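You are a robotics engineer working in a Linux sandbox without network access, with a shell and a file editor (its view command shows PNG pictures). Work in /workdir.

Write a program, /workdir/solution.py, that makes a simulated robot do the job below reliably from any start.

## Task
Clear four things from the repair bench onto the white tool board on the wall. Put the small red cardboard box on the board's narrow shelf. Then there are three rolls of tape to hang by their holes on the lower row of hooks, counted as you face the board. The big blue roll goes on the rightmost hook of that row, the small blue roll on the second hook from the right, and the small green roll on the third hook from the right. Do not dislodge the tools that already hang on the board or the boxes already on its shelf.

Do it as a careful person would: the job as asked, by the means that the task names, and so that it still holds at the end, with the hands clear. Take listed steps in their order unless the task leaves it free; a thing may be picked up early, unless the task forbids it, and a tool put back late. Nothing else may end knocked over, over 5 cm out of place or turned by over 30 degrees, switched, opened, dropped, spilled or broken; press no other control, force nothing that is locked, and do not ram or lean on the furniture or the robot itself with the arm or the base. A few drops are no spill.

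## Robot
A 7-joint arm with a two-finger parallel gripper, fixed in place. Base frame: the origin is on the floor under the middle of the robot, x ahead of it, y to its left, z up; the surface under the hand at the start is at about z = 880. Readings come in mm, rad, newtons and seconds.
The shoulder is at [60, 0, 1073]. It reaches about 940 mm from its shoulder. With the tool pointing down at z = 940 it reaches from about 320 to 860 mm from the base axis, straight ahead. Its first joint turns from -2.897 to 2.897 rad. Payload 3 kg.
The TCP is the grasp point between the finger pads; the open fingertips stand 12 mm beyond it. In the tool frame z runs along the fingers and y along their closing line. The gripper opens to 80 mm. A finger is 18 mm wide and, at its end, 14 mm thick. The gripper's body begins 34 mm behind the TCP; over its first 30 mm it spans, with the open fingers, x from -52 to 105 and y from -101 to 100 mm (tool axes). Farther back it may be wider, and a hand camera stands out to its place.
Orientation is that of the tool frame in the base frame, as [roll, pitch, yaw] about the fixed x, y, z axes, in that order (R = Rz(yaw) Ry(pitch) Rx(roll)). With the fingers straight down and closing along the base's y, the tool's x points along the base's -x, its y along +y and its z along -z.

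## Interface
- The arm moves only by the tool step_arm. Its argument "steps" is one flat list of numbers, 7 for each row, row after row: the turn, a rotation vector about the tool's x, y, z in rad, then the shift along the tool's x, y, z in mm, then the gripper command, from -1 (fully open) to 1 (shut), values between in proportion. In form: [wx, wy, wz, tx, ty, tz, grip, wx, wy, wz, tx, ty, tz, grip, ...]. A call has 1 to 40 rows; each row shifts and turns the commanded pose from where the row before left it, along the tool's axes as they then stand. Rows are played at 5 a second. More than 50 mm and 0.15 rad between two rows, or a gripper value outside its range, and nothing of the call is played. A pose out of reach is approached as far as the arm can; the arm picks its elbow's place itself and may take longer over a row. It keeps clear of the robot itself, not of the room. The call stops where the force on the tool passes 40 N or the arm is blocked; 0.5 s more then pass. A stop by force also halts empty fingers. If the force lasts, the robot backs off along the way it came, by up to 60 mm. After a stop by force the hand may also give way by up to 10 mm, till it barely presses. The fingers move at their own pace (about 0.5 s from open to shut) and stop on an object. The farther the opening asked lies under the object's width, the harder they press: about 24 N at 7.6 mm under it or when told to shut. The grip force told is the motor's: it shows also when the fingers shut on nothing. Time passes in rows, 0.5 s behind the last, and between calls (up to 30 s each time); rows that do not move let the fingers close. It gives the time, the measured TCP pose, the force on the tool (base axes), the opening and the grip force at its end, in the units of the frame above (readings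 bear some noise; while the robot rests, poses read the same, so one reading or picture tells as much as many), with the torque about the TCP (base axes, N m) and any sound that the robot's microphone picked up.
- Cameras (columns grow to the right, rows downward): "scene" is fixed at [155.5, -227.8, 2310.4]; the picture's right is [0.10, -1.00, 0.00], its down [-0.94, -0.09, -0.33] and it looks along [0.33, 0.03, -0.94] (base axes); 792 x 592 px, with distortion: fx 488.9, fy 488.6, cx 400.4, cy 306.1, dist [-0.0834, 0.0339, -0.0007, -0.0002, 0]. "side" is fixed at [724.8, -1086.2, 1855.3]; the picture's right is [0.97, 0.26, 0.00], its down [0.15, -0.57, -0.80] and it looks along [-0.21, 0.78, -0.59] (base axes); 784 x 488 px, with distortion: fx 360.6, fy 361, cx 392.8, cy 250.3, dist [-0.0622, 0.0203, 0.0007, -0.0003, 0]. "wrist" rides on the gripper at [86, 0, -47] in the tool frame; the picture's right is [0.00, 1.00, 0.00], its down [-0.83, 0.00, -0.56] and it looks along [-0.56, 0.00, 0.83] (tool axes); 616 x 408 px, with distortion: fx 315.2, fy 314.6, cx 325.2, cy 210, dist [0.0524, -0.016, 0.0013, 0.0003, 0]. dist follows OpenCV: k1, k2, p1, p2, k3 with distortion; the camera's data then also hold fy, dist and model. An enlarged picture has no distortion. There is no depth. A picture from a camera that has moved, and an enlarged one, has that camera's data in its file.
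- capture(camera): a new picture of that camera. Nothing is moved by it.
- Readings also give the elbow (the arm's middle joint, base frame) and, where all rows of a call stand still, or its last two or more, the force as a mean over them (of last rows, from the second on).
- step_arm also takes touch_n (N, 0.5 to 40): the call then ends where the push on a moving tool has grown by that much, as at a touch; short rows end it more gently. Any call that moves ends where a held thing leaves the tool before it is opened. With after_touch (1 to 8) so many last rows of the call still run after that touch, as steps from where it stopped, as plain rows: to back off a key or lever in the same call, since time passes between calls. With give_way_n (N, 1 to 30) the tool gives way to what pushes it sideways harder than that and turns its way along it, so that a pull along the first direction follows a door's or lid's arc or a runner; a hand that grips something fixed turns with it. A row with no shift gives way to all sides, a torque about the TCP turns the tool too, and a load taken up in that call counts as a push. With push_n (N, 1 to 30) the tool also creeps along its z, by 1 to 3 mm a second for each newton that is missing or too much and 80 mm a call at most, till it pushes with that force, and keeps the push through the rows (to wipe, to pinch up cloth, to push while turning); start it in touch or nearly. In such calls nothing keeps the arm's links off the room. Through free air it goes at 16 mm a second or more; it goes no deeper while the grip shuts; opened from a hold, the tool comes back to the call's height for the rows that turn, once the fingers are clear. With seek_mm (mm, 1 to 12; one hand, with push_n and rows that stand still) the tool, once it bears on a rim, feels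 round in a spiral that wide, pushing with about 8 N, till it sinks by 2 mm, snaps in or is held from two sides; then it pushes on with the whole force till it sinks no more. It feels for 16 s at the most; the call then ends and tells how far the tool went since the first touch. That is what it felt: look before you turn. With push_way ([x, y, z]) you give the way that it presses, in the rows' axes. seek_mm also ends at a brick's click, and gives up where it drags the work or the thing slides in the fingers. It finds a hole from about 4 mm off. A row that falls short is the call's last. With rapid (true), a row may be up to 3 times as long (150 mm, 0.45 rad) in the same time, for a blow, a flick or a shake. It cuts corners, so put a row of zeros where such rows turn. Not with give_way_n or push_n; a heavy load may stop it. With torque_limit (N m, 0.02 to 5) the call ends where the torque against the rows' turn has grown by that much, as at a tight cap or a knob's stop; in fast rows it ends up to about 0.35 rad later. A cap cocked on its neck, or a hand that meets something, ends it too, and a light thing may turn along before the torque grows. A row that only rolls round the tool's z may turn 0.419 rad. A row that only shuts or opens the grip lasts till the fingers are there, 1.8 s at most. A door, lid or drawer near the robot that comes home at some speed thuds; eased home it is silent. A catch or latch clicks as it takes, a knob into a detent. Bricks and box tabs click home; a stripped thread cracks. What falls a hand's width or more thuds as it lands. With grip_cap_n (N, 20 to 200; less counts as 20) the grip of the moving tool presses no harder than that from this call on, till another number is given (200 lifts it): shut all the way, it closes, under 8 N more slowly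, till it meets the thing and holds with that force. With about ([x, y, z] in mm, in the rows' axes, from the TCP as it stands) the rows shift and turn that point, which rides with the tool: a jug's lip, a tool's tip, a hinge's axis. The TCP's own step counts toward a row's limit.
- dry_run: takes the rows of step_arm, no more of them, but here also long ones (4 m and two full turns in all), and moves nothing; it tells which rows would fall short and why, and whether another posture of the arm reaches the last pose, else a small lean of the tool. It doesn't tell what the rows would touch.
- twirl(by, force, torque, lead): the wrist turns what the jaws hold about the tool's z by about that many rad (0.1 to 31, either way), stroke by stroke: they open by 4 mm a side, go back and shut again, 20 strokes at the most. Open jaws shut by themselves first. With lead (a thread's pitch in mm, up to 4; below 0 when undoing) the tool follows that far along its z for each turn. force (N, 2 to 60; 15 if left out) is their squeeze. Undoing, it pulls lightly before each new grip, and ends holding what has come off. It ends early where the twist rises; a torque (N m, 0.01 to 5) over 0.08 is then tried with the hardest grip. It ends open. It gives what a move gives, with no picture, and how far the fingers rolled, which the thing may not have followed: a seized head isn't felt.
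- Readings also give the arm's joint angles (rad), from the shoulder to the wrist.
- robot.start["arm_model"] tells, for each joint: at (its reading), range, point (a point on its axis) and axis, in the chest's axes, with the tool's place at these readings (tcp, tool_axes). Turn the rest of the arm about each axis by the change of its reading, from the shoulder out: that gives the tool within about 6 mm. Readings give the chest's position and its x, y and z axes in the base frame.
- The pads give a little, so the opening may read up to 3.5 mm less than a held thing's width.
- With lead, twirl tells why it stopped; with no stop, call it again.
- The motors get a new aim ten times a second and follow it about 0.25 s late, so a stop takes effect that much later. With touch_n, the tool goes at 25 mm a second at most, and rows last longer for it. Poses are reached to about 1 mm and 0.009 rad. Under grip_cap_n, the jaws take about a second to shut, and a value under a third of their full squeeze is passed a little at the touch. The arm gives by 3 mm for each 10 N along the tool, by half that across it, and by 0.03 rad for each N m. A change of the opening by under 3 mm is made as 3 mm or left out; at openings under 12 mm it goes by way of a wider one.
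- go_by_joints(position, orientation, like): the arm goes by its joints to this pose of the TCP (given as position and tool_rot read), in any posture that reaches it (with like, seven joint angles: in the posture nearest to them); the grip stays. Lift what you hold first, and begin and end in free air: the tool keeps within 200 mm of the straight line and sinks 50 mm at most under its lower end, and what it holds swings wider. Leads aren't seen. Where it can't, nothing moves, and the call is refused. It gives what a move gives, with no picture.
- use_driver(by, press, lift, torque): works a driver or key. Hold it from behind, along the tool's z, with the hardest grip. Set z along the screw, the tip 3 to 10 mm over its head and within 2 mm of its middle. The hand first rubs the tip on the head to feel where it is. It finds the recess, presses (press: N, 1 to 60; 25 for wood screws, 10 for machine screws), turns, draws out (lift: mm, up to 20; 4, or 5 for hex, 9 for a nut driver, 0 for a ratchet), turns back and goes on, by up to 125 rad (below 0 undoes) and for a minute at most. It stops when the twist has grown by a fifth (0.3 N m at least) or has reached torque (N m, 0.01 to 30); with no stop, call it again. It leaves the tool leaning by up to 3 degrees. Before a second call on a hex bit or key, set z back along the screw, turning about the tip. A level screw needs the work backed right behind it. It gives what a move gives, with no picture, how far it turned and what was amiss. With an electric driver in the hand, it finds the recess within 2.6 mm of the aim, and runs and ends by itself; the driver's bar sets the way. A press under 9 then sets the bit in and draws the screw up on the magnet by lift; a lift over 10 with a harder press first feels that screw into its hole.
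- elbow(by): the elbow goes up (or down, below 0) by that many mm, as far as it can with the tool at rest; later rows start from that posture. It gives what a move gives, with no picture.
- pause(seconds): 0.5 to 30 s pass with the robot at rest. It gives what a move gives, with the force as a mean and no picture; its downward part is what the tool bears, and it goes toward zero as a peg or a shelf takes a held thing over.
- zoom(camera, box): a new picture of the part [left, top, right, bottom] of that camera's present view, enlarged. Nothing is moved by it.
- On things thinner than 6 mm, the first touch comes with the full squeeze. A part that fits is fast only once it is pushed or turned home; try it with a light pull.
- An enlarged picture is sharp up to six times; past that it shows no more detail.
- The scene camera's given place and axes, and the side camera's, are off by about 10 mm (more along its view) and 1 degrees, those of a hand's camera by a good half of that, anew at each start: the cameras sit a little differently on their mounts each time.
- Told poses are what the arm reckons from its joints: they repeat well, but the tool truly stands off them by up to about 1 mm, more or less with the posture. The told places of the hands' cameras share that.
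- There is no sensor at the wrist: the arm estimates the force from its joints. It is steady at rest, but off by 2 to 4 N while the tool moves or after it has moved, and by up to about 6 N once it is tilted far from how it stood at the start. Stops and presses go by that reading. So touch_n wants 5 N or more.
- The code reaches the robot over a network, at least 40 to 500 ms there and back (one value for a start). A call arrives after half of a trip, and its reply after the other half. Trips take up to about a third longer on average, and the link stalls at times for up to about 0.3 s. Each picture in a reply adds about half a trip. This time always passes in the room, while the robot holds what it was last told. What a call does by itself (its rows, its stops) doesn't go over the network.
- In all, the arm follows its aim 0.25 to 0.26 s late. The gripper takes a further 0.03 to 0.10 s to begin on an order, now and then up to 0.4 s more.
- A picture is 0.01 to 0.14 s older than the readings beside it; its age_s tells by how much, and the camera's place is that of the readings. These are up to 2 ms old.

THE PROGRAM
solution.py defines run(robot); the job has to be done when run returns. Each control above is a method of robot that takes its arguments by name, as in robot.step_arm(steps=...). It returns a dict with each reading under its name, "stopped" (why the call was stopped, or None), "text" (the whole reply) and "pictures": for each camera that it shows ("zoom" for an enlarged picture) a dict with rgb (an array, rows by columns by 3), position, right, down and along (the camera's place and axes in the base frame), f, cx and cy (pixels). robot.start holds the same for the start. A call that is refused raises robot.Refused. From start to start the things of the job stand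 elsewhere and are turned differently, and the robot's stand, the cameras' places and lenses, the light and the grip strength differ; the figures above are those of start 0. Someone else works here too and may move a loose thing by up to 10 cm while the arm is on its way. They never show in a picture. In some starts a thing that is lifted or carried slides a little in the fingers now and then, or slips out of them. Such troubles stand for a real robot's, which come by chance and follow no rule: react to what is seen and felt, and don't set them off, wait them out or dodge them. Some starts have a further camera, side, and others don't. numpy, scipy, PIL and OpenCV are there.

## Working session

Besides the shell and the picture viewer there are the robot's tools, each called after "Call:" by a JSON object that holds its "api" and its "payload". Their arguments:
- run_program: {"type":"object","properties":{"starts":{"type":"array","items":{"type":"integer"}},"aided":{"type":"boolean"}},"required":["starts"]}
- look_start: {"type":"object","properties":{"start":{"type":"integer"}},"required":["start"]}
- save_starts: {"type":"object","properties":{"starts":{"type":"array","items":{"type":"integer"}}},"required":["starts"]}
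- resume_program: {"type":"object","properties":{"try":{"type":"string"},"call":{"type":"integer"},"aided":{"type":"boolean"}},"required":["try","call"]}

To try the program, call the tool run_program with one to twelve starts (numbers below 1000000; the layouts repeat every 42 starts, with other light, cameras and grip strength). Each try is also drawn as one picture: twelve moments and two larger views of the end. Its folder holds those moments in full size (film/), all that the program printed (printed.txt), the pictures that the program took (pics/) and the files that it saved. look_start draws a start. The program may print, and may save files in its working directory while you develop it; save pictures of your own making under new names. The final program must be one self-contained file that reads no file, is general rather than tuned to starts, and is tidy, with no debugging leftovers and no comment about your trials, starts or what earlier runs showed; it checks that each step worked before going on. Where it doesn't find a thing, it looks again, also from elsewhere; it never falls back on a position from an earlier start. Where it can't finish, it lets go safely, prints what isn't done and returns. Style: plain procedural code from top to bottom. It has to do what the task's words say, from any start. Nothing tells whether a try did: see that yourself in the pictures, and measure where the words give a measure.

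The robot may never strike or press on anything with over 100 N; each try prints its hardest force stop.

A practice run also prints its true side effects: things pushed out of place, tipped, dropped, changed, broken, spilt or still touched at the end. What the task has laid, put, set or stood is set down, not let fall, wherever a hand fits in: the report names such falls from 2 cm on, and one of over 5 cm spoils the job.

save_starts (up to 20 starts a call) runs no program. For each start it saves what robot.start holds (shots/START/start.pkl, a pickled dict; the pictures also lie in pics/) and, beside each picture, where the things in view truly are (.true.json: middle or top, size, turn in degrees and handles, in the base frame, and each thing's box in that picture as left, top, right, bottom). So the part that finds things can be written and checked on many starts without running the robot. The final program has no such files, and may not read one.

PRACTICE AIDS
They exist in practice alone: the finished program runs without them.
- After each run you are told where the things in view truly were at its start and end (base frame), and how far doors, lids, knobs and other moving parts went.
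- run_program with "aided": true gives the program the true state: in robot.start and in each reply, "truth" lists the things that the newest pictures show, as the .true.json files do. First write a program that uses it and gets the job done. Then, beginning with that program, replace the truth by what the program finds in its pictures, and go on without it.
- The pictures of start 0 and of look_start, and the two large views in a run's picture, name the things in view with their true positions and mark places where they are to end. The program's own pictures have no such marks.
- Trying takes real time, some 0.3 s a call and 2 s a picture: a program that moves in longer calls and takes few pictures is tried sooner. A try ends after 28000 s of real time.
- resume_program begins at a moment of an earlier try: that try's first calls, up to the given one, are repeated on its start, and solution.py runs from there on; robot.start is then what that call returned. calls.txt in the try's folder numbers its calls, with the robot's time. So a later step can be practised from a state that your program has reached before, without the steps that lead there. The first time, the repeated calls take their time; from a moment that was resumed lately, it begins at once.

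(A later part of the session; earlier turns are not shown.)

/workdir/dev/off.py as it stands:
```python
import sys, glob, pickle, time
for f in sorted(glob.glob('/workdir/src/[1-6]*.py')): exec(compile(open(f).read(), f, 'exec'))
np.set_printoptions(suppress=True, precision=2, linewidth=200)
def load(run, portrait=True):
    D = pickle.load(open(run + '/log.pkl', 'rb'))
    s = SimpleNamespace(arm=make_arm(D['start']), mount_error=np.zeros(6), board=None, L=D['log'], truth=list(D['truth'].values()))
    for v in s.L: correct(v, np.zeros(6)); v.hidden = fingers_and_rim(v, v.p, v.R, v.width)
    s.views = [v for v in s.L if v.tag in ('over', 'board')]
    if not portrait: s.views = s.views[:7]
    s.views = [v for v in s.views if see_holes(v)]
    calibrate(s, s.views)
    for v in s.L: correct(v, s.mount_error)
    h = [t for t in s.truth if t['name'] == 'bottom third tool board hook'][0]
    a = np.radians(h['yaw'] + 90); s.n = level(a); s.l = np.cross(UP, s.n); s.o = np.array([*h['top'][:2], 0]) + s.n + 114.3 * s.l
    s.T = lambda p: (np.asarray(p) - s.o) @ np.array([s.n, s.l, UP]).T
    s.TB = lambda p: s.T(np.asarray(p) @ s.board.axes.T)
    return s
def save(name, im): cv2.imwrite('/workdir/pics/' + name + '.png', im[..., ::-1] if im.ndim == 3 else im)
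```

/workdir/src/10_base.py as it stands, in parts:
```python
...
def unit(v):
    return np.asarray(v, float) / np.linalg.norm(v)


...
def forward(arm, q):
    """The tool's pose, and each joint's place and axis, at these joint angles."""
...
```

```bash
cd /workdir; cat src/60_place.py src/70_run.py
```

```text
# ---------------------------------------------------------------- onto the shelf

def shelf_place(s, box):
    """How far to the left the box goes: in the free stretch, and away from the hooks above it."""
    low, high = s.shelf.free
    lefts = np.arange(low + box.size[0] / 2 + 10, high - box.size[0] / 2 - 10)
    if len(lefts) == 0:
        raise Failed("the shelf has no room for it")
    room = np.min([np.abs(lefts - hook.left) for hook in s.hooks], axis=0)
    return lefts[np.argmax(np.minimum(room, 70) - 0.1 * np.abs(lefts - (low + high) / 2))]


def shelvings(s, held):
    """Plans to bring the box, leaning back, over the shelf's lip and down on one edge behind it."""
    shelf, left = s.shelf, shelf_place(s, held)
    for lean, side in product((40, 43, 46), (1, -1)):
        across, _, upward = (s.board.axes @ turn(-Y * np.radians(lean))).T
        from_edge = (held.grip_width + 1) / 2 * across + held.size[2] / 2 * upward
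        path = [on_board(s.board, out, left, shelf.underside + above) + from_edge
                for out, above in ((WALL_GAP + 10, 45), (shelf.depth + 30, 45), (shelf.depth - 8, 36),
                                   (shelf.depth - 22, 23), (shelf.depth - 22, 4))]
        axes = frame(upward, side * s.board.left)
        poses = [tool_pose(held, path[k], axes) for k in (0, 3)]
        if stretch(s.arm, *poses[1]) < REACH - 8:
            yield SimpleNamespace(cost=10 * lean, poses=poses, path=path, axes=axes, tipping=(lean / 2 - 12) * across)


def shelve(s, box):
    """The hand can't stand upright over the shelf, so the box is set on one edge and then tipped flat."""
    tops = inspect(s, box)
    pick_up(s, box, best_plan(s, box_grasps(box, tops), lambda plan: any(shelvings(s, plan.held))))
    plan = best_plan(s, shelvings(s, s.held))
    if plan is None:
        raise Failed("the shelf is out of reach")
    far, before, over, low, down = plan.path
    carry(s, plan.start)
    advance(s, *tool_pose(in_hand(s), before, plan.axes))
    advance(s, *tool_pose(in_hand(s), over, plan.axes), step=10)
    ease(s, *tool_pose(in_hand(s), low, plan.axes), 4, touch=12)
    ease(s, *tool_pose(s.held, down, plan.axes), 10)
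    width = s.width
    let_go(s, width + 11)
    line(s, s.p + plan.tipping, step=4)
    jaws(s, width + 23)
    jaws(s, 80)
    line(s, s.p + 20 * plan.axes[:, 2], step=10)
    line(s, s.p + far - before - 50 * s.board.inward)


# ---------------------------------------------------------------- onto a hook

def sag(roll, hook):
    """How far the middle of a hanging roll is below the top of the hook's shaft."""
    return np.sqrt(max((roll.size[1] - 3) ** 2 - (hook.span / 2) ** 2, 0))


def threadings(s, held, hook, spare):
    """Plans to thread the upright roll over the hook's tip and lower it, with so much reach to spare."""
    high = min(hook.top + 13 - sag(held, hook), (hook.top + hook.shaft - 3) / 2)
    rest, half = hook.shaft + 4 - sag(held, hook), held.size[2] / 2
    aside = np.sign(hook.left - s.arm.shoulder @ s.board.left)
    for past in (15, 10, 6):
        path = [on_board(s.board, out, hook.left, height)
                for out, height in ((WALL_GAP + 10, high), (hook.out + half + 25, high),
                                    (hook.out - half - past, high), (hook.out - half - 15, rest))]
        for yaw, pitch, spin in product((0, 8, 16), (0, 8), range(0, 360, 30)):
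            lean = Rotation.from_euler("ZYX", [aside * yaw, -pitch, spin], degrees=True).as_matrix()
            axes = s.board.axes @ lean @ frame(-X, Z)
            poses = [tool_pose(held, path[k], axes) for k in (0, 2, 3)]
            farthest = max(stretch(s.arm, p, R) for p, R in poses)
            finger_by_hook = abs(held.centre[1]) > 20 and poses[0][0][2] > high - 0.3 * abs(held.centre[1])
            if farthest < REACH - spare and not finger_by_hook:
                cost = 0.4 * yaw + 0.6 * pitch - 0.8 * past + 0.5 * max(0, farthest - REACH + 30)
                yield SimpleNamespace(cost=cost, poses=poses, path=path, axes=axes)


def thread(s, hook):
    plan = best_plan(s, threadings(s, s.held, hook, 3))
    if plan is None:
        raise Failed("its hook is out of reach")
    far, before, over, rest = plan.path
    carry(s, plan.start)
    advance(s, *tool_pose(in_hand(s), before, plan.axes))
    advance(s, *tool_pose(in_hand(s), before, plan.axes))
    ease(s, *tool_pose(s.held, over, plan.axes), 4, touch=12)
    ease(s, *tool_pose(in_hand(s), rest, plan.axes), 7, touch=10)
    let_go(s, min(s.held.grip_width + 16, 80))
    line(s, s.p - 40 * s.R[:, 2], step=10)
    line(s, s.p + far - before + 20 * s.board.inward)


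def over_tip(s, held, hook, side):
    """The plan that reaches the farthest to have a pinched roll round the hook's tip."""
    tip = on_board(s.board, hook.out + 3, hook.left, hook.top)
    axes = frame(tip - s.arm.shoulder, UP - 0.4 * s.board.inward)
    up, _, ahead = axes.T
    lever = held.centre + [-WRIST_SIDE, 0, WRIST_BACK]
    play_in_hole = held.size[1] - 5.5
    spare = REACH - 0.7 + np.linalg.norm(lever) + play_in_hole - np.linalg.norm(tip - s.arm.shoulder)
    R = axes @ frame(lever, side * Y).T
    p = tip - (play_in_hole - min(spare, 10)) * ahead - R @ held.centre
    return SimpleNamespace(cost=0, poses=[(p - 150 * s.board.inward + 60 * UP, R), (p - 20 * ahead, R)],
                           p=p, R=R, up=up, ahead=ahead, spare=spare, side=side)


def pinches(s, roll, hook, tops):
    """Plans to take a roll that juts over the bench's edge by its faces: squarely, or by a corner of the pads."""
    square_on = (12 + roll.size[0] - 10) * Z
    by_corner = [-9, 0, 12] + (roll.size[0] - 7) * unit([-WRIST_SIDE - 9, 0, WRIST_BACK + 12])
    for side, (centre, cost, spare) in product((1, -1), ((square_on, 0, 7), (by_corner, 100, -6))):
        R = frame(s.board.inward, side * s.board.left)
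        plan = grasp(roll, tops[:0], roll.centre + UP - R @ centre, R, roll.size[2], 50, cost)
        plan.held.centre = centre
        if over_tip(s, plan.held, hook, 1).spare > spare:
            yield plan


def free_edge(s, roll):
    """A clear place at the bench's front edge, beside the robot, and what stands round it."""
    for side in np.sign(roll.centre @ s.board.left) * np.array([1, -1]):
        places = [s.board.axes @ [s.edge + 13, side * aside, roll.centre[2]] for aside in (430, 410, 450, 390, 470)]
        tops = clutter(s, look_round(s, places[0]), places[0])
        tops = tops[np.hypot(*(tops - roll.centre).T[:2]) > roll.size[0] + 8]
        for place in places:
            if np.sum(np.hypot(*(tops - place).T[:2]) < roll.size[0] + 15) < 5:
                return place, tops
    raise Failed("the bench's edge has no free place")


def move_to_edge(s, roll, tops):
    place, tops_there = free_edge(s, roll)
    pick_up(s, roll, best_plan(s, roll_grasps(roll, tops)))
    plans = [grasp(altered(roll, centre=place, axes=axes), tops_there, *tool_pose(s.held, place, axes), 0, 80, 0)
             for axes in (turn(UP * angle) for angle in np.radians(np.arange(0, 360, 30)))]
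    plan = best_plan(s, plans)
    if plan is None:
        raise Failed("the bench's edge is out of reach")
    set_down(s, place, plan.poses[1][1] @ s.held.axes)
    roll.centre = place


def slip_over(s, hook):
    """Lowers a pinched roll over the tip of a far hook; let go, it swings down onto the shaft."""
    plan = best_plan(s, [over_tip(s, s.held, hook, side) for side in (1, -1)])
    if plan is None:
        raise Failed("its hook is out of reach")
    carry(s, plan.start)
    for back, above, step in ((60, 25, 30), (0, 25, 10), (0, 14, 4), (0, -12, 3)):
        aim = over_tip(s, in_hand(s), hook, plan.side)
        advance(s, aim.p + above * aim.up - back * aim.ahead, aim.R, step=step)
    lowered = s.p
    if not line(s, lowered - 25 * aim.ahead, step=2, touch_n=7):
        raise Failed("a light pull showed that it was not round the hook")
    line(s, lowered, step=3)
    let_go(s, 28)
    jaws(s, 50)
    line(s, s.p - 60 * aim.ahead, step=15)
    line(s, *plan.poses[0])


def hang(s, roll):
    """Threads the roll on its hook. For a hook too far for that, it is taken anew at the bench's edge."""
    hook = s.hooks[roll.hook]
    tops = inspect(s, roll)
    plan = best_plan(s, roll_grasps(roll, tops), lambda plan: any(threadings(s, plan.held, hook, 7)))
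    if plan:
        pick_up(s, roll, plan)
        thread(s, hook)
        return
    if not any(pinches(s, roll, hook, tops)):
        raise Failed("its hook is out of reach")
    if roll.centre @ s.board.inward > s.edge + 17:
        move_to_edge(s, roll, tops)
        tops = inspect(s, roll)
    if roll.centre @ s.board.inward > s.edge + 17:
        raise Failed("it does not jut over the bench's edge")
    pick_up(s, roll, best_plan(s, pinches(s, roll, hook, tops)))
    slip_over(s, hook)


# ---------------------------------------------------------------- checking

def in_place(s, thing):
    """Whether a new picture shows the box on the shelf, or the roll hanging on its hook."""
    if thing.size is None:
        return False
    if thing.roll:
        hook = s.hooks[thing.hook]
        target = on_board(s.board, hook.out / 2, hook.left, hook.shaft + 3 - sag(thing, hook))
    else:
        target = on_board(s.board, s.shelf.depth / 2, shelf_place(s, thing), s.shelf.underside + 8 + thing.size[2] / 2)
    way = unit(unit((s.arm.shoulder - target) * [1, 1, 0]) - s.board.inward)
    for distance in (400, 440, 480):
        view = look_from(s, target + distance * way + (30 if thing.roll else 170) * UP, target, [UP])
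        if view:
            break
    else:
        return False
    mask = colour_mask(s, view, thing.colour)
    if thing.roll:
        ring = circle((thing.size[0] + thing.size[1]) / 2, 0) @ frame(s.board.inward, UP).T
        rings = np.array([target + ring + shift * s.board.inward for shift in np.arange(-40, 41, 5)])
        return sample(view, mask.astype(np.float32), rings, outside=0).mean(1).max() > 0.7
    box = altered(thing, centre=target, axes=frame(UP, s.board.left))
    return mask[silhouette(view, corners(box, 10))].sum() > 0.3 * silhouette(view, corners(box)).sum()


# ---------------------------------------------------------------- the job

def recover(s, thing):
    """Backs away from the place of a failed step, and puts what is still held back where it lay."""
    if s.plan:
        s.failed_plans.append(s.plan)
    back_out(s)
    if s.held and s.width > 4:
        s.held.grip_width = s.width
        try:
            set_down(s, thing.centre, thing.axes)
        except Failed:
            line(s, s.p - max(0, s.p[2] - s.bench) * UP, step=5, touch_n=8)
            jaws(s, 80)
            line(s, s.p + 180 * UP)
    s.held = None
    jaws(s, 80)


def run(robot):
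    s = begin(robot)
    things = [new_thing("the red box", "red"),
              new_thing("the big blue roll", "blue", hook=0, core_range=(30, 60)),
              new_thing("the small blue roll", "blue", hook=1, core_range=(12, 30)),
              new_thing("the small green roll", "green", hook=2, core_range=(12, 30))]
    try:
        survey_board(s)
        survey_bench(s, things)
    except Failed as trouble:
        print(f"Nothing is done: {trouble}.")
        return
    for thing in things:
        for _ in range(ATTEMPTS):
            try:
                (hang if thing.roll else shelve)(s, thing)
            except Failed as trouble:
                print(f"Trouble with {thing.name}: {trouble}.")
                recover(s, thing)
            if in_place(s, thing):
                break
    undone = [thing.name for thing in things if not in_place(s, thing)]
    print(f"Not done: {', '.join(undone)}." if undone else "All four things are on the tool board.")
```

```bash
cd /workdir; cat src/20_board.py src/21_cal.py src/22_hooks.py src/23_survey.py src/30_bench.py
```

```text
# ---------------------------------------------------------------- the tool board

def dark_spots(view):
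    """The pixel places of small dark spots."""
    grey = cv2.GaussianBlur(np.log(view.rgb.mean(2, dtype=np.float32) + 8), (0, 0), 1.2)
    depth = cv2.morphologyEx(grey, cv2.MORPH_BLACKHAT, np.ones((11, 11)))
    peaks = (depth == cv2.dilate(depth, np.ones((7, 7)))) & (depth > 0.1)
    spots, offsets = [], np.arange(-4, 5)
    for v, u in np.argwhere(peaks[5:-5, 5:-5]) + 5:
        patch = depth[v - 4:v + 5, u - 4:u + 5]
        if max(patch[[0, -1]].max(), patch[:, [0, -1]].max()) < 0.6 * depth[v, u]:
            weight = np.maximum(patch - 0.25 * depth[v, u], 0)
            spots.append([u, v] + np.array([weight.sum(0) @ offsets, weight.sum(1) @ offsets]) / weight.sum())
    return np.array(spots).reshape(-1, 2)


def hole_lattice(view):
    """The largest regular lattice among the dark spots, as (indices, pixels)."""
    spots, best = dark_spots(view), (np.zeros((0, 2)), np.zeros((0, 2)))
    if len(spots) < 40:
        return best
    tree = cKDTree(spots)
    for seed in spots[::len(spots) // 30]:
        near = spots[tree.query(seed, 5)[1][1:]] - seed
        H = np.vstack([np.column_stack([*near[near.argmax(0)], seed]), Z])
        if abs(np.linalg.det(H)) <= 0.8 * np.prod(np.linalg.norm(H[:2, :2], axis=0)):
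            continue
        for spread in (1, 2, 3, 5, 8, 12, 18, 30, 45):
            place = cv2.perspectiveTransform(spots[None], np.linalg.pinv(H))[0]
            index = np.round(place)
            fits = (np.abs(place - index).max(1) < (0.25 if spread < 3 else 0.15)) & (np.abs(index).max(1) <= spread)
            H = cv2.findHomography(index[fits], spots[fits])[0] if fits.sum() >= 7 else None
            if H is None:
                break
        else:
            along, across = np.linalg.solve(view.K, H).T[:2]
            square = abs(unit(along) @ unit(across)) < 0.1 and 0.8 < (along @ along) / (across @ across) < 1.25
            fits &= cKDTree(index[fits]).query_ball_point(index, 1.5, return_length=True) >= 4
            if square and fits.sum() > len(best[0]):
                best = index[fits], spots[fits]
    return best


def see_holes(view):
    """Stores the pegboard's holes in the view, in pixels and in space. Tells whether there is a board."""
    index, view.holes = hole_lattice(view)
    if len(index) < 60:
        return False
    flat = np.c_[index * PITCH, np.zeros(len(index))]
    _, spin, shift = cv2.solvePnP(flat, view.holes, view.K, None)
    view.places = (flat @ turn(spin).T + shift.ravel()) @ view.axes.T + view.eye
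    normal = view.axes @ turn(spin)[:, 2]
    view.inward = normal * np.sign(normal @ view.axes[:, 2])
    return abs(normal[2]) < 0.2


def board_axes(inward):
    """Columns: into the wall, to the left as one faces it, and up."""
    return frame(UP, inward)


def find_board(s):
    """Looks round for the pegboard and gives the first view that shows it."""
    for height, angle in product((350, 150), np.radians([0, 45, -45, 90, -90])):
        eye = s.arm.shoulder + 330 * level(angle) + height * UP
        view = look_from(s, eye, eye + level(angle), [UP])
        if view and see_holes(view):
            return view
    raise Failed("the tool board was not found")


def calibrate(s, views):
    """Fits the hand camera's mount and the board's pose to the holes seen in several views."""
    axes, origin = board_axes(views[0].inward), views[0].places[len(views[0].places) // 2]
    indices = []
    for view in views:
        place = (view.places - origin) @ axes[:, 1:] / PITCH
        middle = place[np.linalg.norm(place - place.mean(0), axis=1).argmin()]
        indices.append(np.round(place - middle) + np.round(middle))

    def holes(x, index):
        return origin + x[7:] + index * PITCH @ (turn(UP * x[6]) @ axes)[:, 1:].T

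    def misfit(x):
        return np.concatenate([(project(correct(view, x[:6]), holes(x, index)) - view.holes).ravel()
                               for view, index in zip(views, indices)])

    fit = least_squares(misfit, np.zeros(10), loss="cauchy", f_scale=0.7, x_scale="jac")
    if np.median(np.abs(misfit(fit.x))) > 0.8:
        raise Failed("the views of the tool board do not agree")
    s.mount_error = fit.x[:6]
    seen = holes(fit.x, np.vstack(indices))
    axes = turn(UP * fit.x[6]) @ axes
    low, high = np.percentile(seen @ axes, [0.5, 99.5], axis=0, method="nearest")
    between = seen[::7] + PITCH / 2 * (axes[:, 1] + UP)
    white = np.nanmedian([sample(view, in_clear(view, view.rgb), between[None])[0] for view in views], axis=(0, 1))
    s.board = SimpleNamespace(axes=axes, inward=axes[:, 0], left=axes[:, 1], face=low[0], low=low, high=high,
                              white=white)


def thin_things(board, view):
    """How much each pixel stands out from the plain board around it; the board's holes don't count."""
    grey = view.rgb.mean(2, dtype=np.float32)
    plain = cv2.medianBlur(grey.astype(np.uint8), 21).astype(np.float32)
    contrast = np.abs(np.log((cv2.GaussianBlur(grey, (0, 0), 0.7) + 8) / (plain + 8)))
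    eye, rays = view.eye @ board.axes, pixel_rays(view, pixel_grid(view)) @ board.axes
    met = eye + rays * ((board.face - eye[0]) / rays[..., :1])
    from_hole = ((met - board.low)[..., 1:] + PITCH / 2) % PITCH - PITCH / 2
    solid = (np.linalg.norm(from_hole, axis=2) > 6.5).astype(np.float32)
    filled = cv2.GaussianBlur(contrast * solid, (0, 0), 2.5) / (cv2.GaussianBlur(solid, (0, 0), 2.5) + 1e-3)
    return in_clear(view, np.minimum(np.where(solid > 0, contrast, np.minimum(filled, contrast)), 0.25))


def on_board(board, out, left, height):
    """The place that stands so far out from the board's face, so far to the left and so high."""
    return board.axes @ [board.face - out, left, height]


def slab(board, view, image, outs, lefts, heights):
    """The image's values on a grid of places before the board."""
    return np.array([sample(view, image, grid([board.face - out], lefts, heights)[0] @ board.axes.T) for out in outs])


def agreed(values):
    """Of values from several views, the level that nearly all of them reach; 0 where too few see it."""
    values = np.sort(values, axis=0)
    return np.where(np.isnan(values[3]), 0, values[:3].mean(0))


def find_shelf(board, views):
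    """The shelf's depth, the height of its underside and its longest free stretch."""
    outs, heights = np.arange(50.0, 150), np.arange(board.low[2], board.high[2])
    quarter = (board.high[1] - board.low[1]) / 4
    lefts = np.linspace(board.low[1] + quarter, board.high[1] - quarter, 41)
    rises = []
    for view in views:
        rise = np.gradient(slab(board, view, in_clear(view, np.log(view.rgb.mean(2) + 8)), outs, lefts, heights), axis=2)
        rises.append(np.where(np.isnan(rise).mean(1) > 0.5, np.nan, np.median(np.nan_to_num(rise), axis=1)))
    edge = agreed(rises)
    i, k = np.unravel_index(edge.argmax(), edge.shape)
    if edge[i, k] < 0.02:
        raise Failed("the board's shelf was not found")
    depth, underside = outs[i], heights[k]

    # The shelf is where no line of sight to a hole passes through its level.
    through = []
    for view in views:
        met = onto_level(view, view.holes, underside + 5) @ board.axes
        through += list(met[np.abs(board.face - met[:, 0] - depth / 2) < depth / 2 - 8, 1])
    through = np.sort(through)
    gap = np.diff(through).argmax()
    lefts = np.arange(through[gap] + 8, through[gap + 1] - 8, 2)
    colourful = [np.ptp(np.log(view.rgb / board.white + 0.05), axis=2) for view in views]
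    taken = agreed([slab(board, view, in_clear(view, image), np.arange(15, depth - 10, 4), lefts, underside + np.arange(26, 40, 3))
                    for view, image in zip(views, colourful)]).max((0, 2)) > 0.35
    stretches, count = ndimage.label(~taken)
    if count == 0:
        raise Failed("the shelf has no free place")
    free = lefts[stretches == np.bincount(stretches)[1:].argmax() + 1]
    return SimpleNamespace(depth=depth, underside=underside, free=(free[0], free[-1]))


def find_hooks(board, views, above):
    """The hooks of the lowest row, from the right. They are told by their upturned tips."""
    images = [thin_things(board, view) for view in views]

    def wire(outs, lefts, heights):
        return agreed([slab(board, view, image, outs, lefts, heights) for view, image in zip(views, images)])

    axes = np.arange(60.0, 120, 2), np.arange(board.low[1], board.high[1], 2), np.arange(above, board.high[2], 2)
    upright = ndimage.uniform_filter1d(wire(*axes), 6, axis=2)
    upright -= ndimage.uniform_filter(upright, 11)
    peaks = (upright == ndimage.maximum_filter(upright, (11, 9, 11))) & (upright > 0.08)
    peaks[:4] = False
    prongs = []
    for peak in np.argwhere(peaks):
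        near = [axis[k] + np.arange(-reach, reach + 1) for axis, k, reach in zip(axes, peak, (14, 7, 22))]
        fine = wire(*near)
        parts = ndimage.label(fine > 0.55 * fine[13:16, 6:9, 20:25].max())[0]
        points = grid(*near)[(parts == parts[14, 7, 22]) & (parts > 0)]
        if len(points) and np.ptp(points[:, 2]) < 35:
            top = points[:, 2].max()
            out = points[points[:, 2] > top - 6, 0].mean()
            prongs.append([out, points[:, 1].mean(), top])
    prongs = np.array(sorted(prongs, key=lambda prong: prong[1])).reshape(-1, 3)
    for height in np.sort(prongs[:, 2]):
        row = prongs[np.abs(prongs[:, 2] - height - 6) < 7]
        groups = np.split(row, np.flatnonzero(np.diff(row[:, 1]) > 40) + 1)
        if len(groups) >= 3:
            break
    else:
        raise Failed("the lower row of hooks was not found")
    hooks, top = [], np.percentile(row[:, 2], 70)
    heights = top - np.arange(8, 36, 0.5)
    for group in groups:
        out, sides = group[:, 0].max(), group[[0, -1], 1]
        shaft = wire(np.arange(out - 45, out - 15, 2), sides, heights).mean((0, 1))
        hooks.append(SimpleNamespace(out=out, left=sides.mean(), top=top, span=np.ptp(sides),
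                                     shaft=heights[ndimage.uniform_filter1d(shaft, 9).argmax()]))
    return hooks


def survey_board(s):
    """Finds the board, calibrates the hand camera on it, and measures its shelf and its hooks."""
    view = find_board(s)
    axes = board_axes(view.inward)
    shoulder = s.arm.shoulder @ axes
    face, _, height = np.median(view.places @ axes, axis=0)
    s.board = SimpleNamespace(face=face, inward=axes[:, 0])
    front = look_from(s, axes @ [face - 520, shoulder[1], height], axes @ [face, shoulder[1], height], [UP])
    if not (front and see_holes(front)):
        front = view
    _, right_end, bottom = (front.places @ axes).min(0)
    height = (bottom + front.places[:, 2].max()) / 2
    for from_end, nearer in ((310, 0), (380, 40), (240, -40)):
        views, middle = [front], right_end + from_end
        for out, aside, above, down in ((420, 210, -170, UP), (420, 0, -170, UP), (420, -210, -170, UP),
                                        (460, -210, 70, UP), (450, 0, 100, UP), (460, 210, 70, UP),
                                        (440, 120, -60, axes[:, 1])):
            eye = np.array([face - out + nearer, (middle + shoulder[1]) / 2 + aside, height + above - nearer])
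            target = axes @ [face, middle + 0.15 * aside, height - 30]
            for back in range(0, 125, 25):
                view = look_from(s, axes @ (eye + back * unit(shoulder - eye)), target, [down])
                if view:
                    if see_holes(view):
                        views.append(view)
                    break
        try:
            calibrate(s, views)
            s.shelf = find_shelf(s.board, views)
            s.hooks = find_hooks(s.board, views, s.shelf.underside + 90)
            return
        except Failed as trouble:
            failure = trouble
    raise failure


# ---------------------------------------------------------------- the bench

def log_colour(s, view, blur):
    """The logarithms of red, green and blue, taking the board as white."""
    return np.log(cv2.GaussianBlur(view.rgb.astype(np.float32), (0, 0), blur) / s.board.white + 0.04)


def square(middle, half, step):
    """A level grid of places round a middle."""
    span = np.arange(-half, half + 1, step)
    return middle + grid(span, span, [0])[:, :, 0]


def look_down(s, angle, radius=450):
    """A wide view of the bench, so many degrees to the left of the way to the wall."""
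    way = turn(UP * np.radians(angle)) @ s.board.inward
    eye = radius * way + (s.arm.shoulder[2] + 350) * UP
    return look_from(s, eye, eye + way - 4.7 * UP, [np.cross(UP, way), np.cross(way, UP), way])


def look_round(s, place):
    """Views of a place on the bench from five sides."""
    way = unit(place * [1, 1, 0])
    middle = way * np.clip(place @ way, 420, 680) + (s.bench + 380) * UP
    downs = [turn(UP * angle) @ way for angle in np.radians(np.arange(0, 360, 45))]
    views = [look_from(s, middle + 140 * turn(UP * angle) @ way, place + 40 * UP, downs)
             for angle in np.radians([180, 108, 36, -36, -108])]
    return [view for view in views if view]


def bench_height(s, views, places, heights):
    """The height at which the fine grain seen in the views agrees best."""
    grains = [in_clear(view, np.tanh(40 * (log_colour(s, view, 1.2) - log_colour(s, view, 4)).mean(2)))
              for view in views]
    scores = []
    for z in heights:
        seen = [sample(view, grain, places + z * UP) for view, grain in zip(views, grains)]
        products = np.array([a * b for a, b in combinations(seen, 2)])
        scores.append(np.nansum(products) / (np.isfinite(products).sum() + 500))
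    return heights[np.argmax(scores)]


def bench_edge(s, views):
    """How far toward the wall the bench's front edge lies: the sharpest long line at the bench's height."""
    ins = np.arange(100.0, s.board.face - 350)
    places = grid(ins, np.arange(-600, 601, 8), [s.bench])[:, :, 0] @ s.board.axes.T
    steps = []
    for view in views:
        change = np.gradient(sample(view, in_clear(view, log_colour(s, view, 0.8)), places), axis=0)
        step = np.linalg.norm(np.ma.median(np.ma.masked_invalid(change), axis=1).filled(0), axis=1)
        usable = (np.isfinite(change[..., 0]).sum(1) > 30) & (ins < view.eye @ s.board.inward)
        steps.append(np.where(usable, step, np.nan))
    return ins[np.nan_to_num(np.sort(steps, axis=0)[:2].mean(0)).argmax()]


def survey_bench(s, things):
    """Measures the bench's height and front edge, and notes where the things lie."""
    views = [view for view in (look_down(s, angle) for angle in (30, 0, -30, -60)) if view]
    if len(views) < 2:
        raise Failed("the bench could not be looked at")
    s.bench = bench_height(s, views, square(0, 800, 8), s.arm.shoulder[2] + np.arange(-450, 50, 2))
    s.edge = bench_edge(s, views)
    for thing, view in product(things, views):
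        spot(s, view, thing)


def clutter(s, views, middle):
    """Points on top of all that stands on the bench round a place: what no view sees bare bench through."""
    places = square(np.r_[middle[:2], s.bench], 200, 4)
    on_bench = places @ s.board.inward > s.edge + 4
    levels = np.arange(8, 140, 4)
    solid = np.tile(on_bench, (len(levels), 1, 1))
    witnesses = np.zeros(solid.shape, int)
    for view in views:
        colour = log_colour(s, view, 0.8)
        wood = np.ma.median(np.ma.masked_invalid(sample(view, in_clear(view, colour), places)[on_bench]), axis=0)
        red, green, blue = np.moveaxis(colour - wood.filled(0), 2, 0)
        gloss = blue - green
        bare = (np.abs(red - green + 0.45 * gloss) < 0.07) & (np.abs(gloss) < 0.3) & (green > -0.3)
        bare = ndimage.binary_opening(bare, iterations=3)
        bare |= onto_level(view, pixel_grid(view), s.bench) @ s.board.inward < s.edge + 4
        seen = np.array([sample(view, in_clear(view, bare), places + z * UP) for z in levels])
        solid &= ~(seen > 0.5)
        witnesses += np.isfinite(seen)
    solid = ndimage.binary_opening(solid & (witnesses >= 2), np.ones((2, 2, 2)))
    tops = (solid * levels[:, None, None]).max(0)
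    return (places + tops[..., None] * UP)[tops > 0]
```

```bash
cd /workdir; cat dev/devlog.py dev/devrun.py dev/ed.py; ls dev runs; cat dev/t15.py
```

```text
import pickle, time
LOG = []
_look = look
def look(s):
    rob = s.robot; got = []
    def capture(**k): got.append(rob.capture(**k)); return got[0]
    s.robot = SimpleNamespace(capture=capture)
    try: v = _look(s)
    finally: s.robot = rob
    v.truth = got[0].get('truth', []); v.p, v.R, v.q, v.width = s.p, s.R, s.q, s.width; v.tag = getattr(s, 'tag', ''); LOG.append(v); return v
_travel = travel
def travel(s, goal):
    rob = s.robot
    def go(**k):
        q0 = s.q
        try: r = rob.go_by_joints(**k)
        except rob.Refused as e: print('  refused', np.round(k['position']), q0.round(1), np.round(k['like'], 1), str(e)[:30]); raise
        q = np.array(r['joint angles']); path = np.linspace(q0, q, 12)
        gap = min(wall_gap(s, x) for x in path); low = min((forward(s.arm, x)[0] + HAND @ forward(s.arm, x)[1].T)[:, 2].min() for x in path)
        if gap < 225 or low < 985 or np.abs(q - k['like']).max() > 0.7 or r['stopped']: print('  go', np.round(k['position']), q.round(1), np.round(k['like'], 1), 'gap %.0f low %.0f' % (gap, low), (r['stopped'] or '')[:60])
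        return r
    s.robot = SimpleNamespace(go_by_joints=go, step_arm=rob.step_arm, Refused=rob.Refused)
    try: ok = _travel(s, goal)
    finally: s.robot = rob
    if not ok and goal is not None: print('  travel failed', forward(s.arm, goal)[0].round(), s.p.round())
    return ok
_note = note
def note(s, reply):
    s.F = np.round(reply['wrist_force'], 1); return _note(s, reply)



# ---- development wrappers
import time as _time
TRUTH = {}
def true_one(s, th, c):
    ts = [t for t in LOG[-1].truth if ('tape' in t['name'] if th.roll else 'fret wire' in t['name'])]
    return min(ts, key=lambda t: np.linalg.norm(t['centre'] - c)) if ts else None
_in_hand = in_hand
def in_hand(s):
    before = s.held; lb = s.held_look; h = _in_hand(s); v = LOG[-1]; v.tag = 'hand ' + h.name[4:]; v.held = s.held_look; v.before = lb
    d = h.centre - before.centre; a = np.degrees(turn_of(h.axes @ before.axes.T)); c = s.p + s.R @ h.centre; t = true_one(s, h, c)
    e = (c - t['centre']) @ s.R if t else np.zeros(3)
    if h is not before or np.abs(e).max() > 3: print('   in hand', len(LOG) - 1, d.round(1), a[1].round(1), h.centre.round(1), 'err', e.round(1) if t else '')
    return h
_note_hold = note_hold
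def note_hold(s, held):
    _note_hold(s, held); v = LOG[-1]; v.tag = 'hand ref'; v.held = s.held_look; v.before = s.held
_confirm = confirm_place
def confirm_place(s, thing):
    try: _confirm(s, thing)
    finally: LOG[-1].tag = 'confirm'; LOG[-1].thing = altered(thing)
_in_place = in_place
def in_place(s, thing):
    r = _in_place(s, thing); LOG[-1].tag = 'check'; return r
_inspect = inspect
def inspect(s, thing):
    s.tag = 'inspect'; r = _inspect(s, thing); s.tag = ''
    print(thing.name, thing.centre.round(1), thing.size.round(1), 'bench', s.bench, 'tops', len(r)); return r
_pick = pick_up
def pick_up(s, thing, plan):
    if plan: print('   grasp cost %.0f' % plan.cost, plan.held.centre.round(), 'pitch %.0f' % np.degrees(np.arccos(-plan.poses[1][1][2, 2])))
    _pick(s, thing, plan)
_line = line
def line(s, p, R=None, step=30, **o):
    r = _line(s, p, R, step, **o)
    if r or np.linalg.norm(s.p - p) > 2.5: print('   line off', (s.p - p).round(1), s.q.round(1), s.F, (r or '')[:30])
    return r
_let_go = let_go
def let_go(s, opening):
    c = s.p + s.R @ s.held.centre
    print('   let go at', c.round(1), 'w %.1f' % s.width, 'stretch %.0f' % stretch(s.arm, s.p, s.R), s.q.round(1)); _let_go(s, opening)
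_begin = begin
S = []
def begin(robot):
    S.append(_begin(robot)); return S[0]
_sb = survey_bench
def survey_bench(s, things):
    s.tag = 'sweep'; _sb(s, things); s.tag = ''
    print('shelf', s.shelf.depth, round(s.shelf.underside, 1), [round(x) for x in s.shelf.free], 'hooks', [[round(float(x), 1) for x in (h.out, h.left, h.top, h.shaft, h.span)] for h in s.hooks[:3]], 'edge', s.edge)
_run = run
def run(robot):
    t = _time.time()
    try: _run(robot)
    finally:
        print('real %.0f s' % (_time.time() - t))
        pickle.dump(dict(log=LOG, s={k: v for k, v in vars(S[0]).items() if k != 'robot'}, start={k: v for k, v in robot.start.items() if k != 'pictures'}), open('log.pkl', 'wb'))
def sub(f,a,b,n=1):
    f='/workdir/'+f; t=open(f).read(); assert t.count(a)>=1,(f,a); assert n==0 or t.count(a)==n,(f,a,t.count(a)); open(f,'w').write(t.replace(a,b))
def between(f,a,b,new):
    f='/workdir/'+f; t=open(f).read(); i=t.index(a); j=t.index(b,i+1) if b else len(t); open(f,'w').write(t[:i]+new+t[j:])
dev:
base.py
cal0.pkl
devlog.py
devrun.py
ed.py
far1.py
far2.py
far3.py
far4.py
far5.py
hand.py
kin.py
lat.py
mech.py
mont.py
off.py
percept.py
src_v1
survey1.py
t1.py
t10.py
t11.py
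t12.py
t13.py
t14.py
t15.py
t16.py
t17.py
t18.py
t19.py
t2.py
t20.py
t21.py
t22.py
t3.py
t4.py
t5.py
t6.py
t7.py
t8.py
t9.py
tri.py

runs:
002_start1
003_start0
004_start0
005_start7
006_start7
007_start7
008_start7
009_start7
010_start0
010_start7
011_start0
011_start57
011_start60
011_start7
012_start0
012_start57
012_start60
012_start7
013_start0
014_start0
015_start14
015_start4
015_start57
015_start7
016_start1
016_start11
016_start13
016_start17
016_start18
016_start3
016_start7
016_start9
017_start1
017_start11
017_start44
017_start47
017_start48
017_start50
017_start52
017_start54
017_start58
017_start61
017_start85
017_start95
018_start1
018_start11
018_start49
018_start52
018_start54
018_start61
exec(open('/workdir/dev/off.py').read())
for run in sorted(glob.glob('runs/016*')):
    D=pickle.load(open(run+'/log.pkl','rb')); L=D['log']; s=SimpleNamespace(**D['s']); s.failed_plans=[]
    if not hasattr(s,'hooks'): continue
    seen=set()
    for v in L:
        if v.tag!='hand ref': continue
        h=v.before; key=(h.name,round(h.centre[1]/20),round(h.centre[2]/20))
        if key in seen: continue
        seen.add(key); t=time.time()
        if not h.roll: plans=list(shelvings(s,h))
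        elif h.centre[2]>25:
            plans=[over_tip(s,h,s.hooks[h.hook],sd) for sd in (1,-1)]
            for plan in plans:
                plan.cost=0; plan.poses=[(plan.p - 150 * s.board.inward + 60 * UP, plan.R), (plan.p - 20 * plan.ahead, plan.R)]
        else: plans=list(threadings(s,h,s.hooks[h.hook],3))
        p=best_plan(s,plans)
        if p is None: print(run[-7:],h.name,h.centre.round(),len(plans),'NONE'); continue
        w=follow(s.arm,p.start,p.poses)
        print(run[-7:],h.name[4:14],h.centre.round(),len(plans),'c %.1f min %.1f'%(p.cost,min(x.cost for x in plans)),w[0].round(1),w[-1].round(1),'st %.0f'%max(stretch(s.arm,*x) for x in p.poses),'%.1fs'%(time.time()-t))
```

```bash
cd /workdir; cat dev/off.py; echo; sed -n 1,200p runs/018_start11/printed.txt | cut -c1-200 | tail -50; echo ------; tail -18 runs/018_start49/printed.txt | cut -c1-200
```

```text
import sys, glob, pickle, time
for f in sorted(glob.glob('/workdir/src/[1-6]*.py')): exec(compile(open(f).read(), f, 'exec'))
np.set_printoptions(suppress=True, precision=2, linewidth=200)
def load(run, portrait=True):
    D = pickle.load(open(run + '/log.pkl', 'rb'))
    s = SimpleNamespace(arm=make_arm(D['start']), mount_error=np.zeros(6), board=None, L=D['log'], truth=list(D['truth'].values()))
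    for v in s.L: correct(v, np.zeros(6)); v.hidden = fingers_and_rim(v, v.p, v.R, v.width)
    s.views = [v for v in s.L if v.tag in ('over', 'board')]
    if not portrait: s.views = s.views[:7]
    s.views = [v for v in s.views if see_holes(v)]
    calibrate(s, s.views)
    for v in s.L: correct(v, s.mount_error)
    h = [t for t in s.truth if t['name'] == 'bottom third tool board hook'][0]
    a = np.radians(h['yaw'] + 90); s.n = level(a); s.l = np.cross(UP, s.n); s.o = np.array([*h['top'][:2], 0]) + s.n + 114.3 * s.l
    s.T = lambda p: (np.asarray(p) - s.o) @ np.array([s.n, s.l, UP]).T
    s.TB = lambda p: s.T(np.asarray(p) @ s.board.axes.T)
    return s
def save(name, im): cv2.imwrite('/workdir/pics/' + name + '.png', im[..., ::-1] if im.ndim == 3 else im)

   in hand 82 [-0.   0.   2.5] -10.4 [-17.7   0.   36.1] err [1.2 0.8 2.9]
   line off [-0.3 -2.2 -1.3] [ 1.2  0.8  0.1  0.4  1.6  0.4 -0.3] [-1.4  0.   0. ] 
   line off [-3.5 -6.2  8.4] [ 1.2  0.8  0.1  0.4  1.6  0.4 -0.3] [-1.5  0.  -0.1] 
Trouble with the small green roll: a move fell short (None).
   in hand 84 [-0.4  0.   0.4] 7.5 [-18.1   0.   36.4] err [1.1 0.3 2.8]
   line off [ 0.1 -0.4  2.5] [-0.8  0.4 -0.   2.5  1.5  1.6 -1.4] [-0.1  0.7  1.8] stopped in row 7: the force on
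   let go at [ 505.3 -103.9  889.7] w 18.3 stretch 338 [-0.8  0.4 -0.   2.5  1.5  1.6 -1.4]
the small green roll [ 503.6 -105.5  889.6] [30.4 20.6 19.1] bench 880.0 tops 1180
   grasp cost 100 [-18.   0.  33.] pitch 90
  refused [ 427.  472. 1438.] [-0.8 -0.3 -0.   2.7  1.6  1.6 -0.8] [ 1.1 -0.2 -0.   1.9 -1.6  0.9  0.3] it found no way there; nothing
   line off [  4.5 -49.7 -25.4] [-0.7 -0.7  1.3  1.5  2.8 -0.6 -3.3] [ 1.4  0.  -0.2] 
  refused [ 233.  689. 1557.] [-0.7 -0.7  1.3  1.5  2.8 -0.6 -3.3] [ 1.5  0.1 -0.1  1.3 -2.2  0.7  0.5] it found no way there; nothing
   line off [ 17.4 -26.7 -14.8] [-1.2 -0.9  1.9  0.6  2.3 -0.6 -3.1] [ 0.5 -0.4  0.5] 
  travel failed [ 233.  689. 1557.] [ 250.  662. 1542.]
Trouble with the small green roll: the arm could not carry it there.
  refused [ 467. -117. 1110.] [-1.2 -0.9  1.9  0.6  2.3 -0.6 -3.1] [-0.8 -0.3 -0.   2.7  1.6  1.6 -0.8] it found no way there; nothing
   line off [-204.7  738.   409.2] [-0.8 -1.   1.4  1.2  2.3 -0.3 -2.6] [ 1.4  0.4 -0.5] 
  travel failed [ 467. -117. 1110.] [ 263.  622. 1519.]
   line off [-2.000e-01  0.000e+00  6.347e+02] [-0.8 -1.1  1.4  1.2  2.3 -0.3 -2.6] [ 0.6 -0.1  0.5] 
   line off [  -0.7   -1.7 -109.1] [-1.1 -0.8  1.9  0.6  2.4 -0.6 -3.1] [ 0.  -0.6 -0.6] 
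the small green roll [267.7 675.7 889.9] [30.4 20.3 18.7] bench 880.5 tops 3946
   grasp cost 16 [0. 0. 8.] pitch 0
   line off [-0.   0.   2.7] [ 1.8  0.2  0.1  2.3 -0.   0.6 -0. ] [ 0.7 -0.9  0.8] stopped in row 7: the force on
   let go at [-103.5  504.8  889.6] w 60.4 stretch 445 [ 1.8  0.2  0.1  2.3 -0.   0.6 -0. ]
the small green roll [-103.7  505.6  890. ] [30.8 20.3 18. ] bench 881.0 tops 2372
   grasp cost 100 [-19.   0.  34.] pitch 90
  refused [-173.  463. 1091.] [1.3 0.3 0.1 1.5 0.6 2.  0.3] [ 2.5  0.1  0.   2.3 -1.5  1.6 -2.3] it found no way there; nothing
   line off [89.5 30.8 37.9] [ 1.6 -0.4  0.3  2.7  0.  -0.1  1.7] [2.5 0.7 0.7] stopped in row 17: the arm was
  travel failed [-173.  463. 1091.] [ -83.  494. 1129.]
Trouble with the small green roll: it lies out of reach.
the small green roll [-103.9  505.5  890.1] [30.8 20.3 18.2] bench 881.0 tops 2551
   grasp cost 100 [-19.   0.  34.] pitch 90
  refused [-146.  437. 1091.] [1.3 0.3 0.1 1.5 0.6 2.  0.4] [ 2.5 -0.   0.   2.4 -1.5  1.6  0.8] it found no way there; nothing
   line off [32.9 17.2 15.6] [ 0.7  0.6  1.8  2.2 -1.5  2.   0.8] [ 0.9 -1.3  1.6] 
  travel failed [-146.  437. 1091.] [-114.  454. 1107.]
Trouble with the small green roll: it lies out of reach.
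the small green roll [-103.9  505.7  890.5] [30.7 20.3 18. ] bench 881.5 tops 2573
   grasp cost 100 [-19.   0.  34.] pitch 90
  refused [-173.  463. 1092.] [1.3 0.3 0.1 1.5 0.6 2.  0.3] [ 2.5  0.1  0.   2.3 -1.5  1.6 -2.3] it found no way there; nothing
   line off [89.3 31.2 38.4] [ 1.6 -0.4  0.2  2.7  0.  -0.1  1.7] [1.2 0.1 0.1] stopped in row 17: the arm was
  travel failed [-173.  463. 1092.] [ -83.  494. 1130.]
Trouble with the small green roll: it lies out of reach.
the small green roll [-103.8  505.6  890.1] [30.8 20.3 18.1] bench 881.0 tops 2586
   grasp cost 100 [-19.   0.  34.] pitch 90
  refused [-146.  437. 1091.] [1.3 0.3 0.1 1.5 0.6 2.  0.3] [ 2.5 -0.   0.   2.4 -1.5  1.6  0.8] it found no way there; nothing
   line off [32.6 18.2 15.7] [ 0.7  0.6  1.8  2.2 -1.4  2.   0.8] [ 0.1 -1.1  0.1] 
  travel failed [-146.  437. 1091.] [-114.  455. 1107.]
Trouble with the small green roll: it lies out of reach.
Not done: the small green roll.
real 1316 s
------
Trouble with the big blue roll: it is no longer where it was.
the big blue roll [635.7  27.5 893.3] [56.1 41.2 22.3] bench 882.0999999999999 tops 2977
   grasp cost 10 [ -0. -47.   7.] pitch 0
  refused [ 521.  382. 1471.] [ 0.1 -0.1  0.   2.   0.   1.2 -1.5] [ 0.8 -0.2  0.1  1.8  1.8 -0.1 -2.3] it found no way there; nothing
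   let go at [ 707.4  511.5 1468.8] w 15.6 stretch 670 [ 0.8  0.5 -0.   1.1  0.9 -0.  -1.4]
the small blue roll [375.1 106.3 889. ] [30.4 20.3 19.8] bench 879.0999999999999 tops 1313
   grasp cost 0 [0. 0. 7.] pitch 0
   let go at [ 533.6  697.6 1487.2] w 59.5 stretch 710 [ 0.8  0.7  0.2  0.7 -0.9  0.3 -0.3]
the small green roll [297.4 183.9 889.8] [30.4 20.4 18.4] bench 880.5999999999999 tops 1152
   grasp cost 25 [-2.  0.  8.] pitch 12
   line off [ 0.5 -0.2  2.9] [-0.1  0.  -0.2  2.6 -0.4  0.5 -1.7] [1.  2.6 1.3] stopped in row 7: the force on
   let go at [ 506.2 -102.3  889.7] w 61.2 stretch 351 [-0.1  0.  -0.2  2.6 -0.4  0.5 -1.7]
the small green roll [ 506.5 -101.9  889.3] [30.4 20.4 19.3] bench 879.5999999999999 tops 1393
   grasp cost 100 [-18.   0.  33.] pitch 90
   line off [ 8.  19.3  9.9] [ 0.9  1.   1.3  0.6  0.7  0.2 -0.4] [-1.9  4.9  1.4] stopped in row 3: the force on
   let go at [ 349.9  833.7 1503.1] w 18.0 stretch 718 [ 1.   1.   1.2  0.5  0.6  0.2 -0.2]
All four things are on the tool board.
real 831 s
```

```bash
cd /workdir; cat > dev/t23.py <<'EOF'
exec(open('/workdir/dev/off.py').read())
import re
for run in sorted(glob.glob('runs/01[78]*')):
    D=pickle.load(open(run+'/log.pkl','rb')); s=SimpleNamespace(**D['s'])
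    for ln in open(run+'/printed.txt'):
        if 'refused' in ln:
            a=[np.array(x.split(),float) for x in re.findall(r'\[([^\]]*)\]',ln)]
            q0,q1=a[1],a[2]
            P=np.array([forward(s.arm,q)[0] for q in np.linspace(q0,q1,30)])
            d=unit(P[-1]-P[0]); t=np.clip((P-P[0])@d,0,np.linalg.norm(P[-1]-P[0])); dev=np.linalg.norm(P-P[0]-t[:,None]*d,axis=1).max()
            print(run[5:],q0,q1,'dev %.0f sink %.0f'%(dev,min(P[0,2],P[-1,2])-P[:,2].min()))
print(s.arm.low,s.arm.high)
EOF
python dev/t23.py
```

```text
017_start1 [ 0.3 -0.9  0.2  2.2  0.5  0.9 -0.3] [ 0.  -1.   0.8  2.4  0.   0.5  0.7] dev 9 sink 0
017_start11 [ 1.4  0.1  0.1  0.9 -0.6  1.6  0.7] [ 1.4 -0.2  0.1  1.8 -1.6  1.4  0.2] dev 20 sink 0
017_start44 [-0.  -0.8  0.   2.1  0.   0.9 -0. ] [-0.7 -1.   0.8  2.3  0.   0.5  0.7] dev 46 sink 0
017_start47 [-0.  -0.9  0.   2.2  0.   0.9 -0. ] [-0.7 -1.1  0.8  2.4  0.   0.5  0.7] dev 46 sink 0
017_start48 [ 0.3 -0.8  0.2  2.1  0.4  0.9 -0.3] [ 0.  -1.   0.9  2.3 -0.   0.5  0.7] dev 24 sink 0
017_start48 [ 1.2 -0.1  0.2  1.  -0.6  1.7  0.7] [ 1.3 -0.3  0.1  2.  -1.6  1.5  0.2] dev 22 sink 0
017_start50 [ 0.  -0.8  0.   2.2  0.   0.9  0. ] [-0.7 -1.   0.9  2.3  0.   0.4  0.7] dev 56 sink 0
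017_start52 [ 0.  -0.8 -0.   2.1  0.   0.9  0. ] [-0.7 -1.   0.9  2.3  0.   0.4  0.7] dev 57 sink 0
017_start54 [-0.  -0.8 -0.   2.1  0.   0.9 -0. ] [-0.7 -1.   0.9  2.3 -0.   0.5  0.7] dev 56 sink 0
017_start54 [ 0.6 -0.1  0.1  1.  -0.6  1.7  0.8] [ 0.6 -0.3  0.1  2.  -1.6  1.5  0.2] dev 23 sink 0
017_start58 [-0.  -0.9  0.   2.2  0.   0.9 -0. ] [-0.7 -1.   0.9  2.3  0.   0.4  0.7] dev 53 sink 0
017_start61 [ 0.4 -0.8  0.2  2.1  0.4  0.9 -0.3] [ 0.  -1.   0.9  2.3  0.   0.4  0.7] dev 24 sink 0
017_start85 [ 0.3 -0.9  0.2  2.2  0.5  0.9 -0.3] [-0.  -1.   0.9  2.3  0.1  0.4  0.7] dev 20 sink 0
017_start95 [ 1.4  0.1  0.1  0.9 -0.6  1.6  0.7] [ 1.4 -0.2  0.1  1.8 -1.6  1.4  0.2] dev 20 sink 0
018_start1 [ 0.3 -0.9  0.2  2.2  0.5  0.9 -0.3] [ 0.  -1.   0.8  2.4  0.   0.5  0.7] dev 9 sink 0
018_start11 [ 1.4  0.1  0.1  0.9 -0.6  1.6  0.7] [ 1.4 -0.2  0.1  1.8 -1.6  1.4  0.2] dev 20 sink 0
018_start11 [-0.8 -0.3 -0.   2.7  1.6  1.6 -0.8] [ 1.1 -0.2 -0.   1.9 -1.6  0.9  0.3] dev 126 sink 67
018_start11 [-0.7 -0.7  1.3  1.5  2.8 -0.6 -3.3] [ 1.5  0.1 -0.1  1.3 -2.2  0.7  0.5] dev 297 sink 0
018_start11 [-1.2 -0.9  1.9  0.6  2.3 -0.6 -3.1] [-0.8 -0.3 -0.   2.7  1.6  1.6 -0.8] dev 375 sink 0
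018_start11 [1.3 0.3 0.1 1.5 0.6 2.  0.3] [ 2.5  0.1  0.   2.3 -1.5  1.6 -2.3] dev 106 sink 31
018_start11 [1.3 0.3 0.1 1.5 0.6 2.  0.4] [ 2.5 -0.   0.   2.4 -1.5  1.6  0.8] dev 104 sink 33
018_start11 [1.3 0.3 0.1 1.5 0.6 2.  0.3] [ 2.5  0.1  0.   2.3 -1.5  1.6 -2.3] dev 106 sink 31
018_start11 [1.3 0.3 0.1 1.5 0.6 2.  0.3] [ 2.5 -0.   0.   2.4 -1.5  1.6  0.8] dev 104 sink 33
018_start49 [ 1.4  0.1  0.1  0.8 -0.6  1.6  0.7] [ 1.4 -0.1  0.1  1.8 -1.6  1.4  0.2] dev 24 sink 0
018_start49 [ 0.1 -0.1  0.   2.   0.   1.2 -1.5] [ 0.8 -0.2  0.1  1.8  1.8 -0.1 -2.3] dev 83 sink 0
018_start52 [ 0.  -0.8 -0.   2.1  0.   0.9 -0. ] [-0.7 -1.   0.9  2.3  0.   0.4  0.7] dev 57 sink 0
018_start54 [-0.  -0.8  0.   2.1  0.   0.9 -0. ] [-0.7 -1.   0.9  2.3 -0.   0.5  0.7] dev 56 sink 0
018_start54 [ 0.6 -0.1  0.1  1.  -0.6  1.7  0.8] [ 0.6 -0.3  0.1  2.  -1.6  1.5  0.2] dev 23 sink 0
018_start61 [ 0.4 -0.8  0.2  2.1  0.4  0.9 -0.3] [ 0.  -1.   0.9  2.3  0.   0.4  0.7] dev 24 sink 0
[-2.86 -1.73 -2.86  0.1  -2.86 -0.58 -3.65] [2.86 1.73 2.86 3.04 2.86 3.12 2.08]
```

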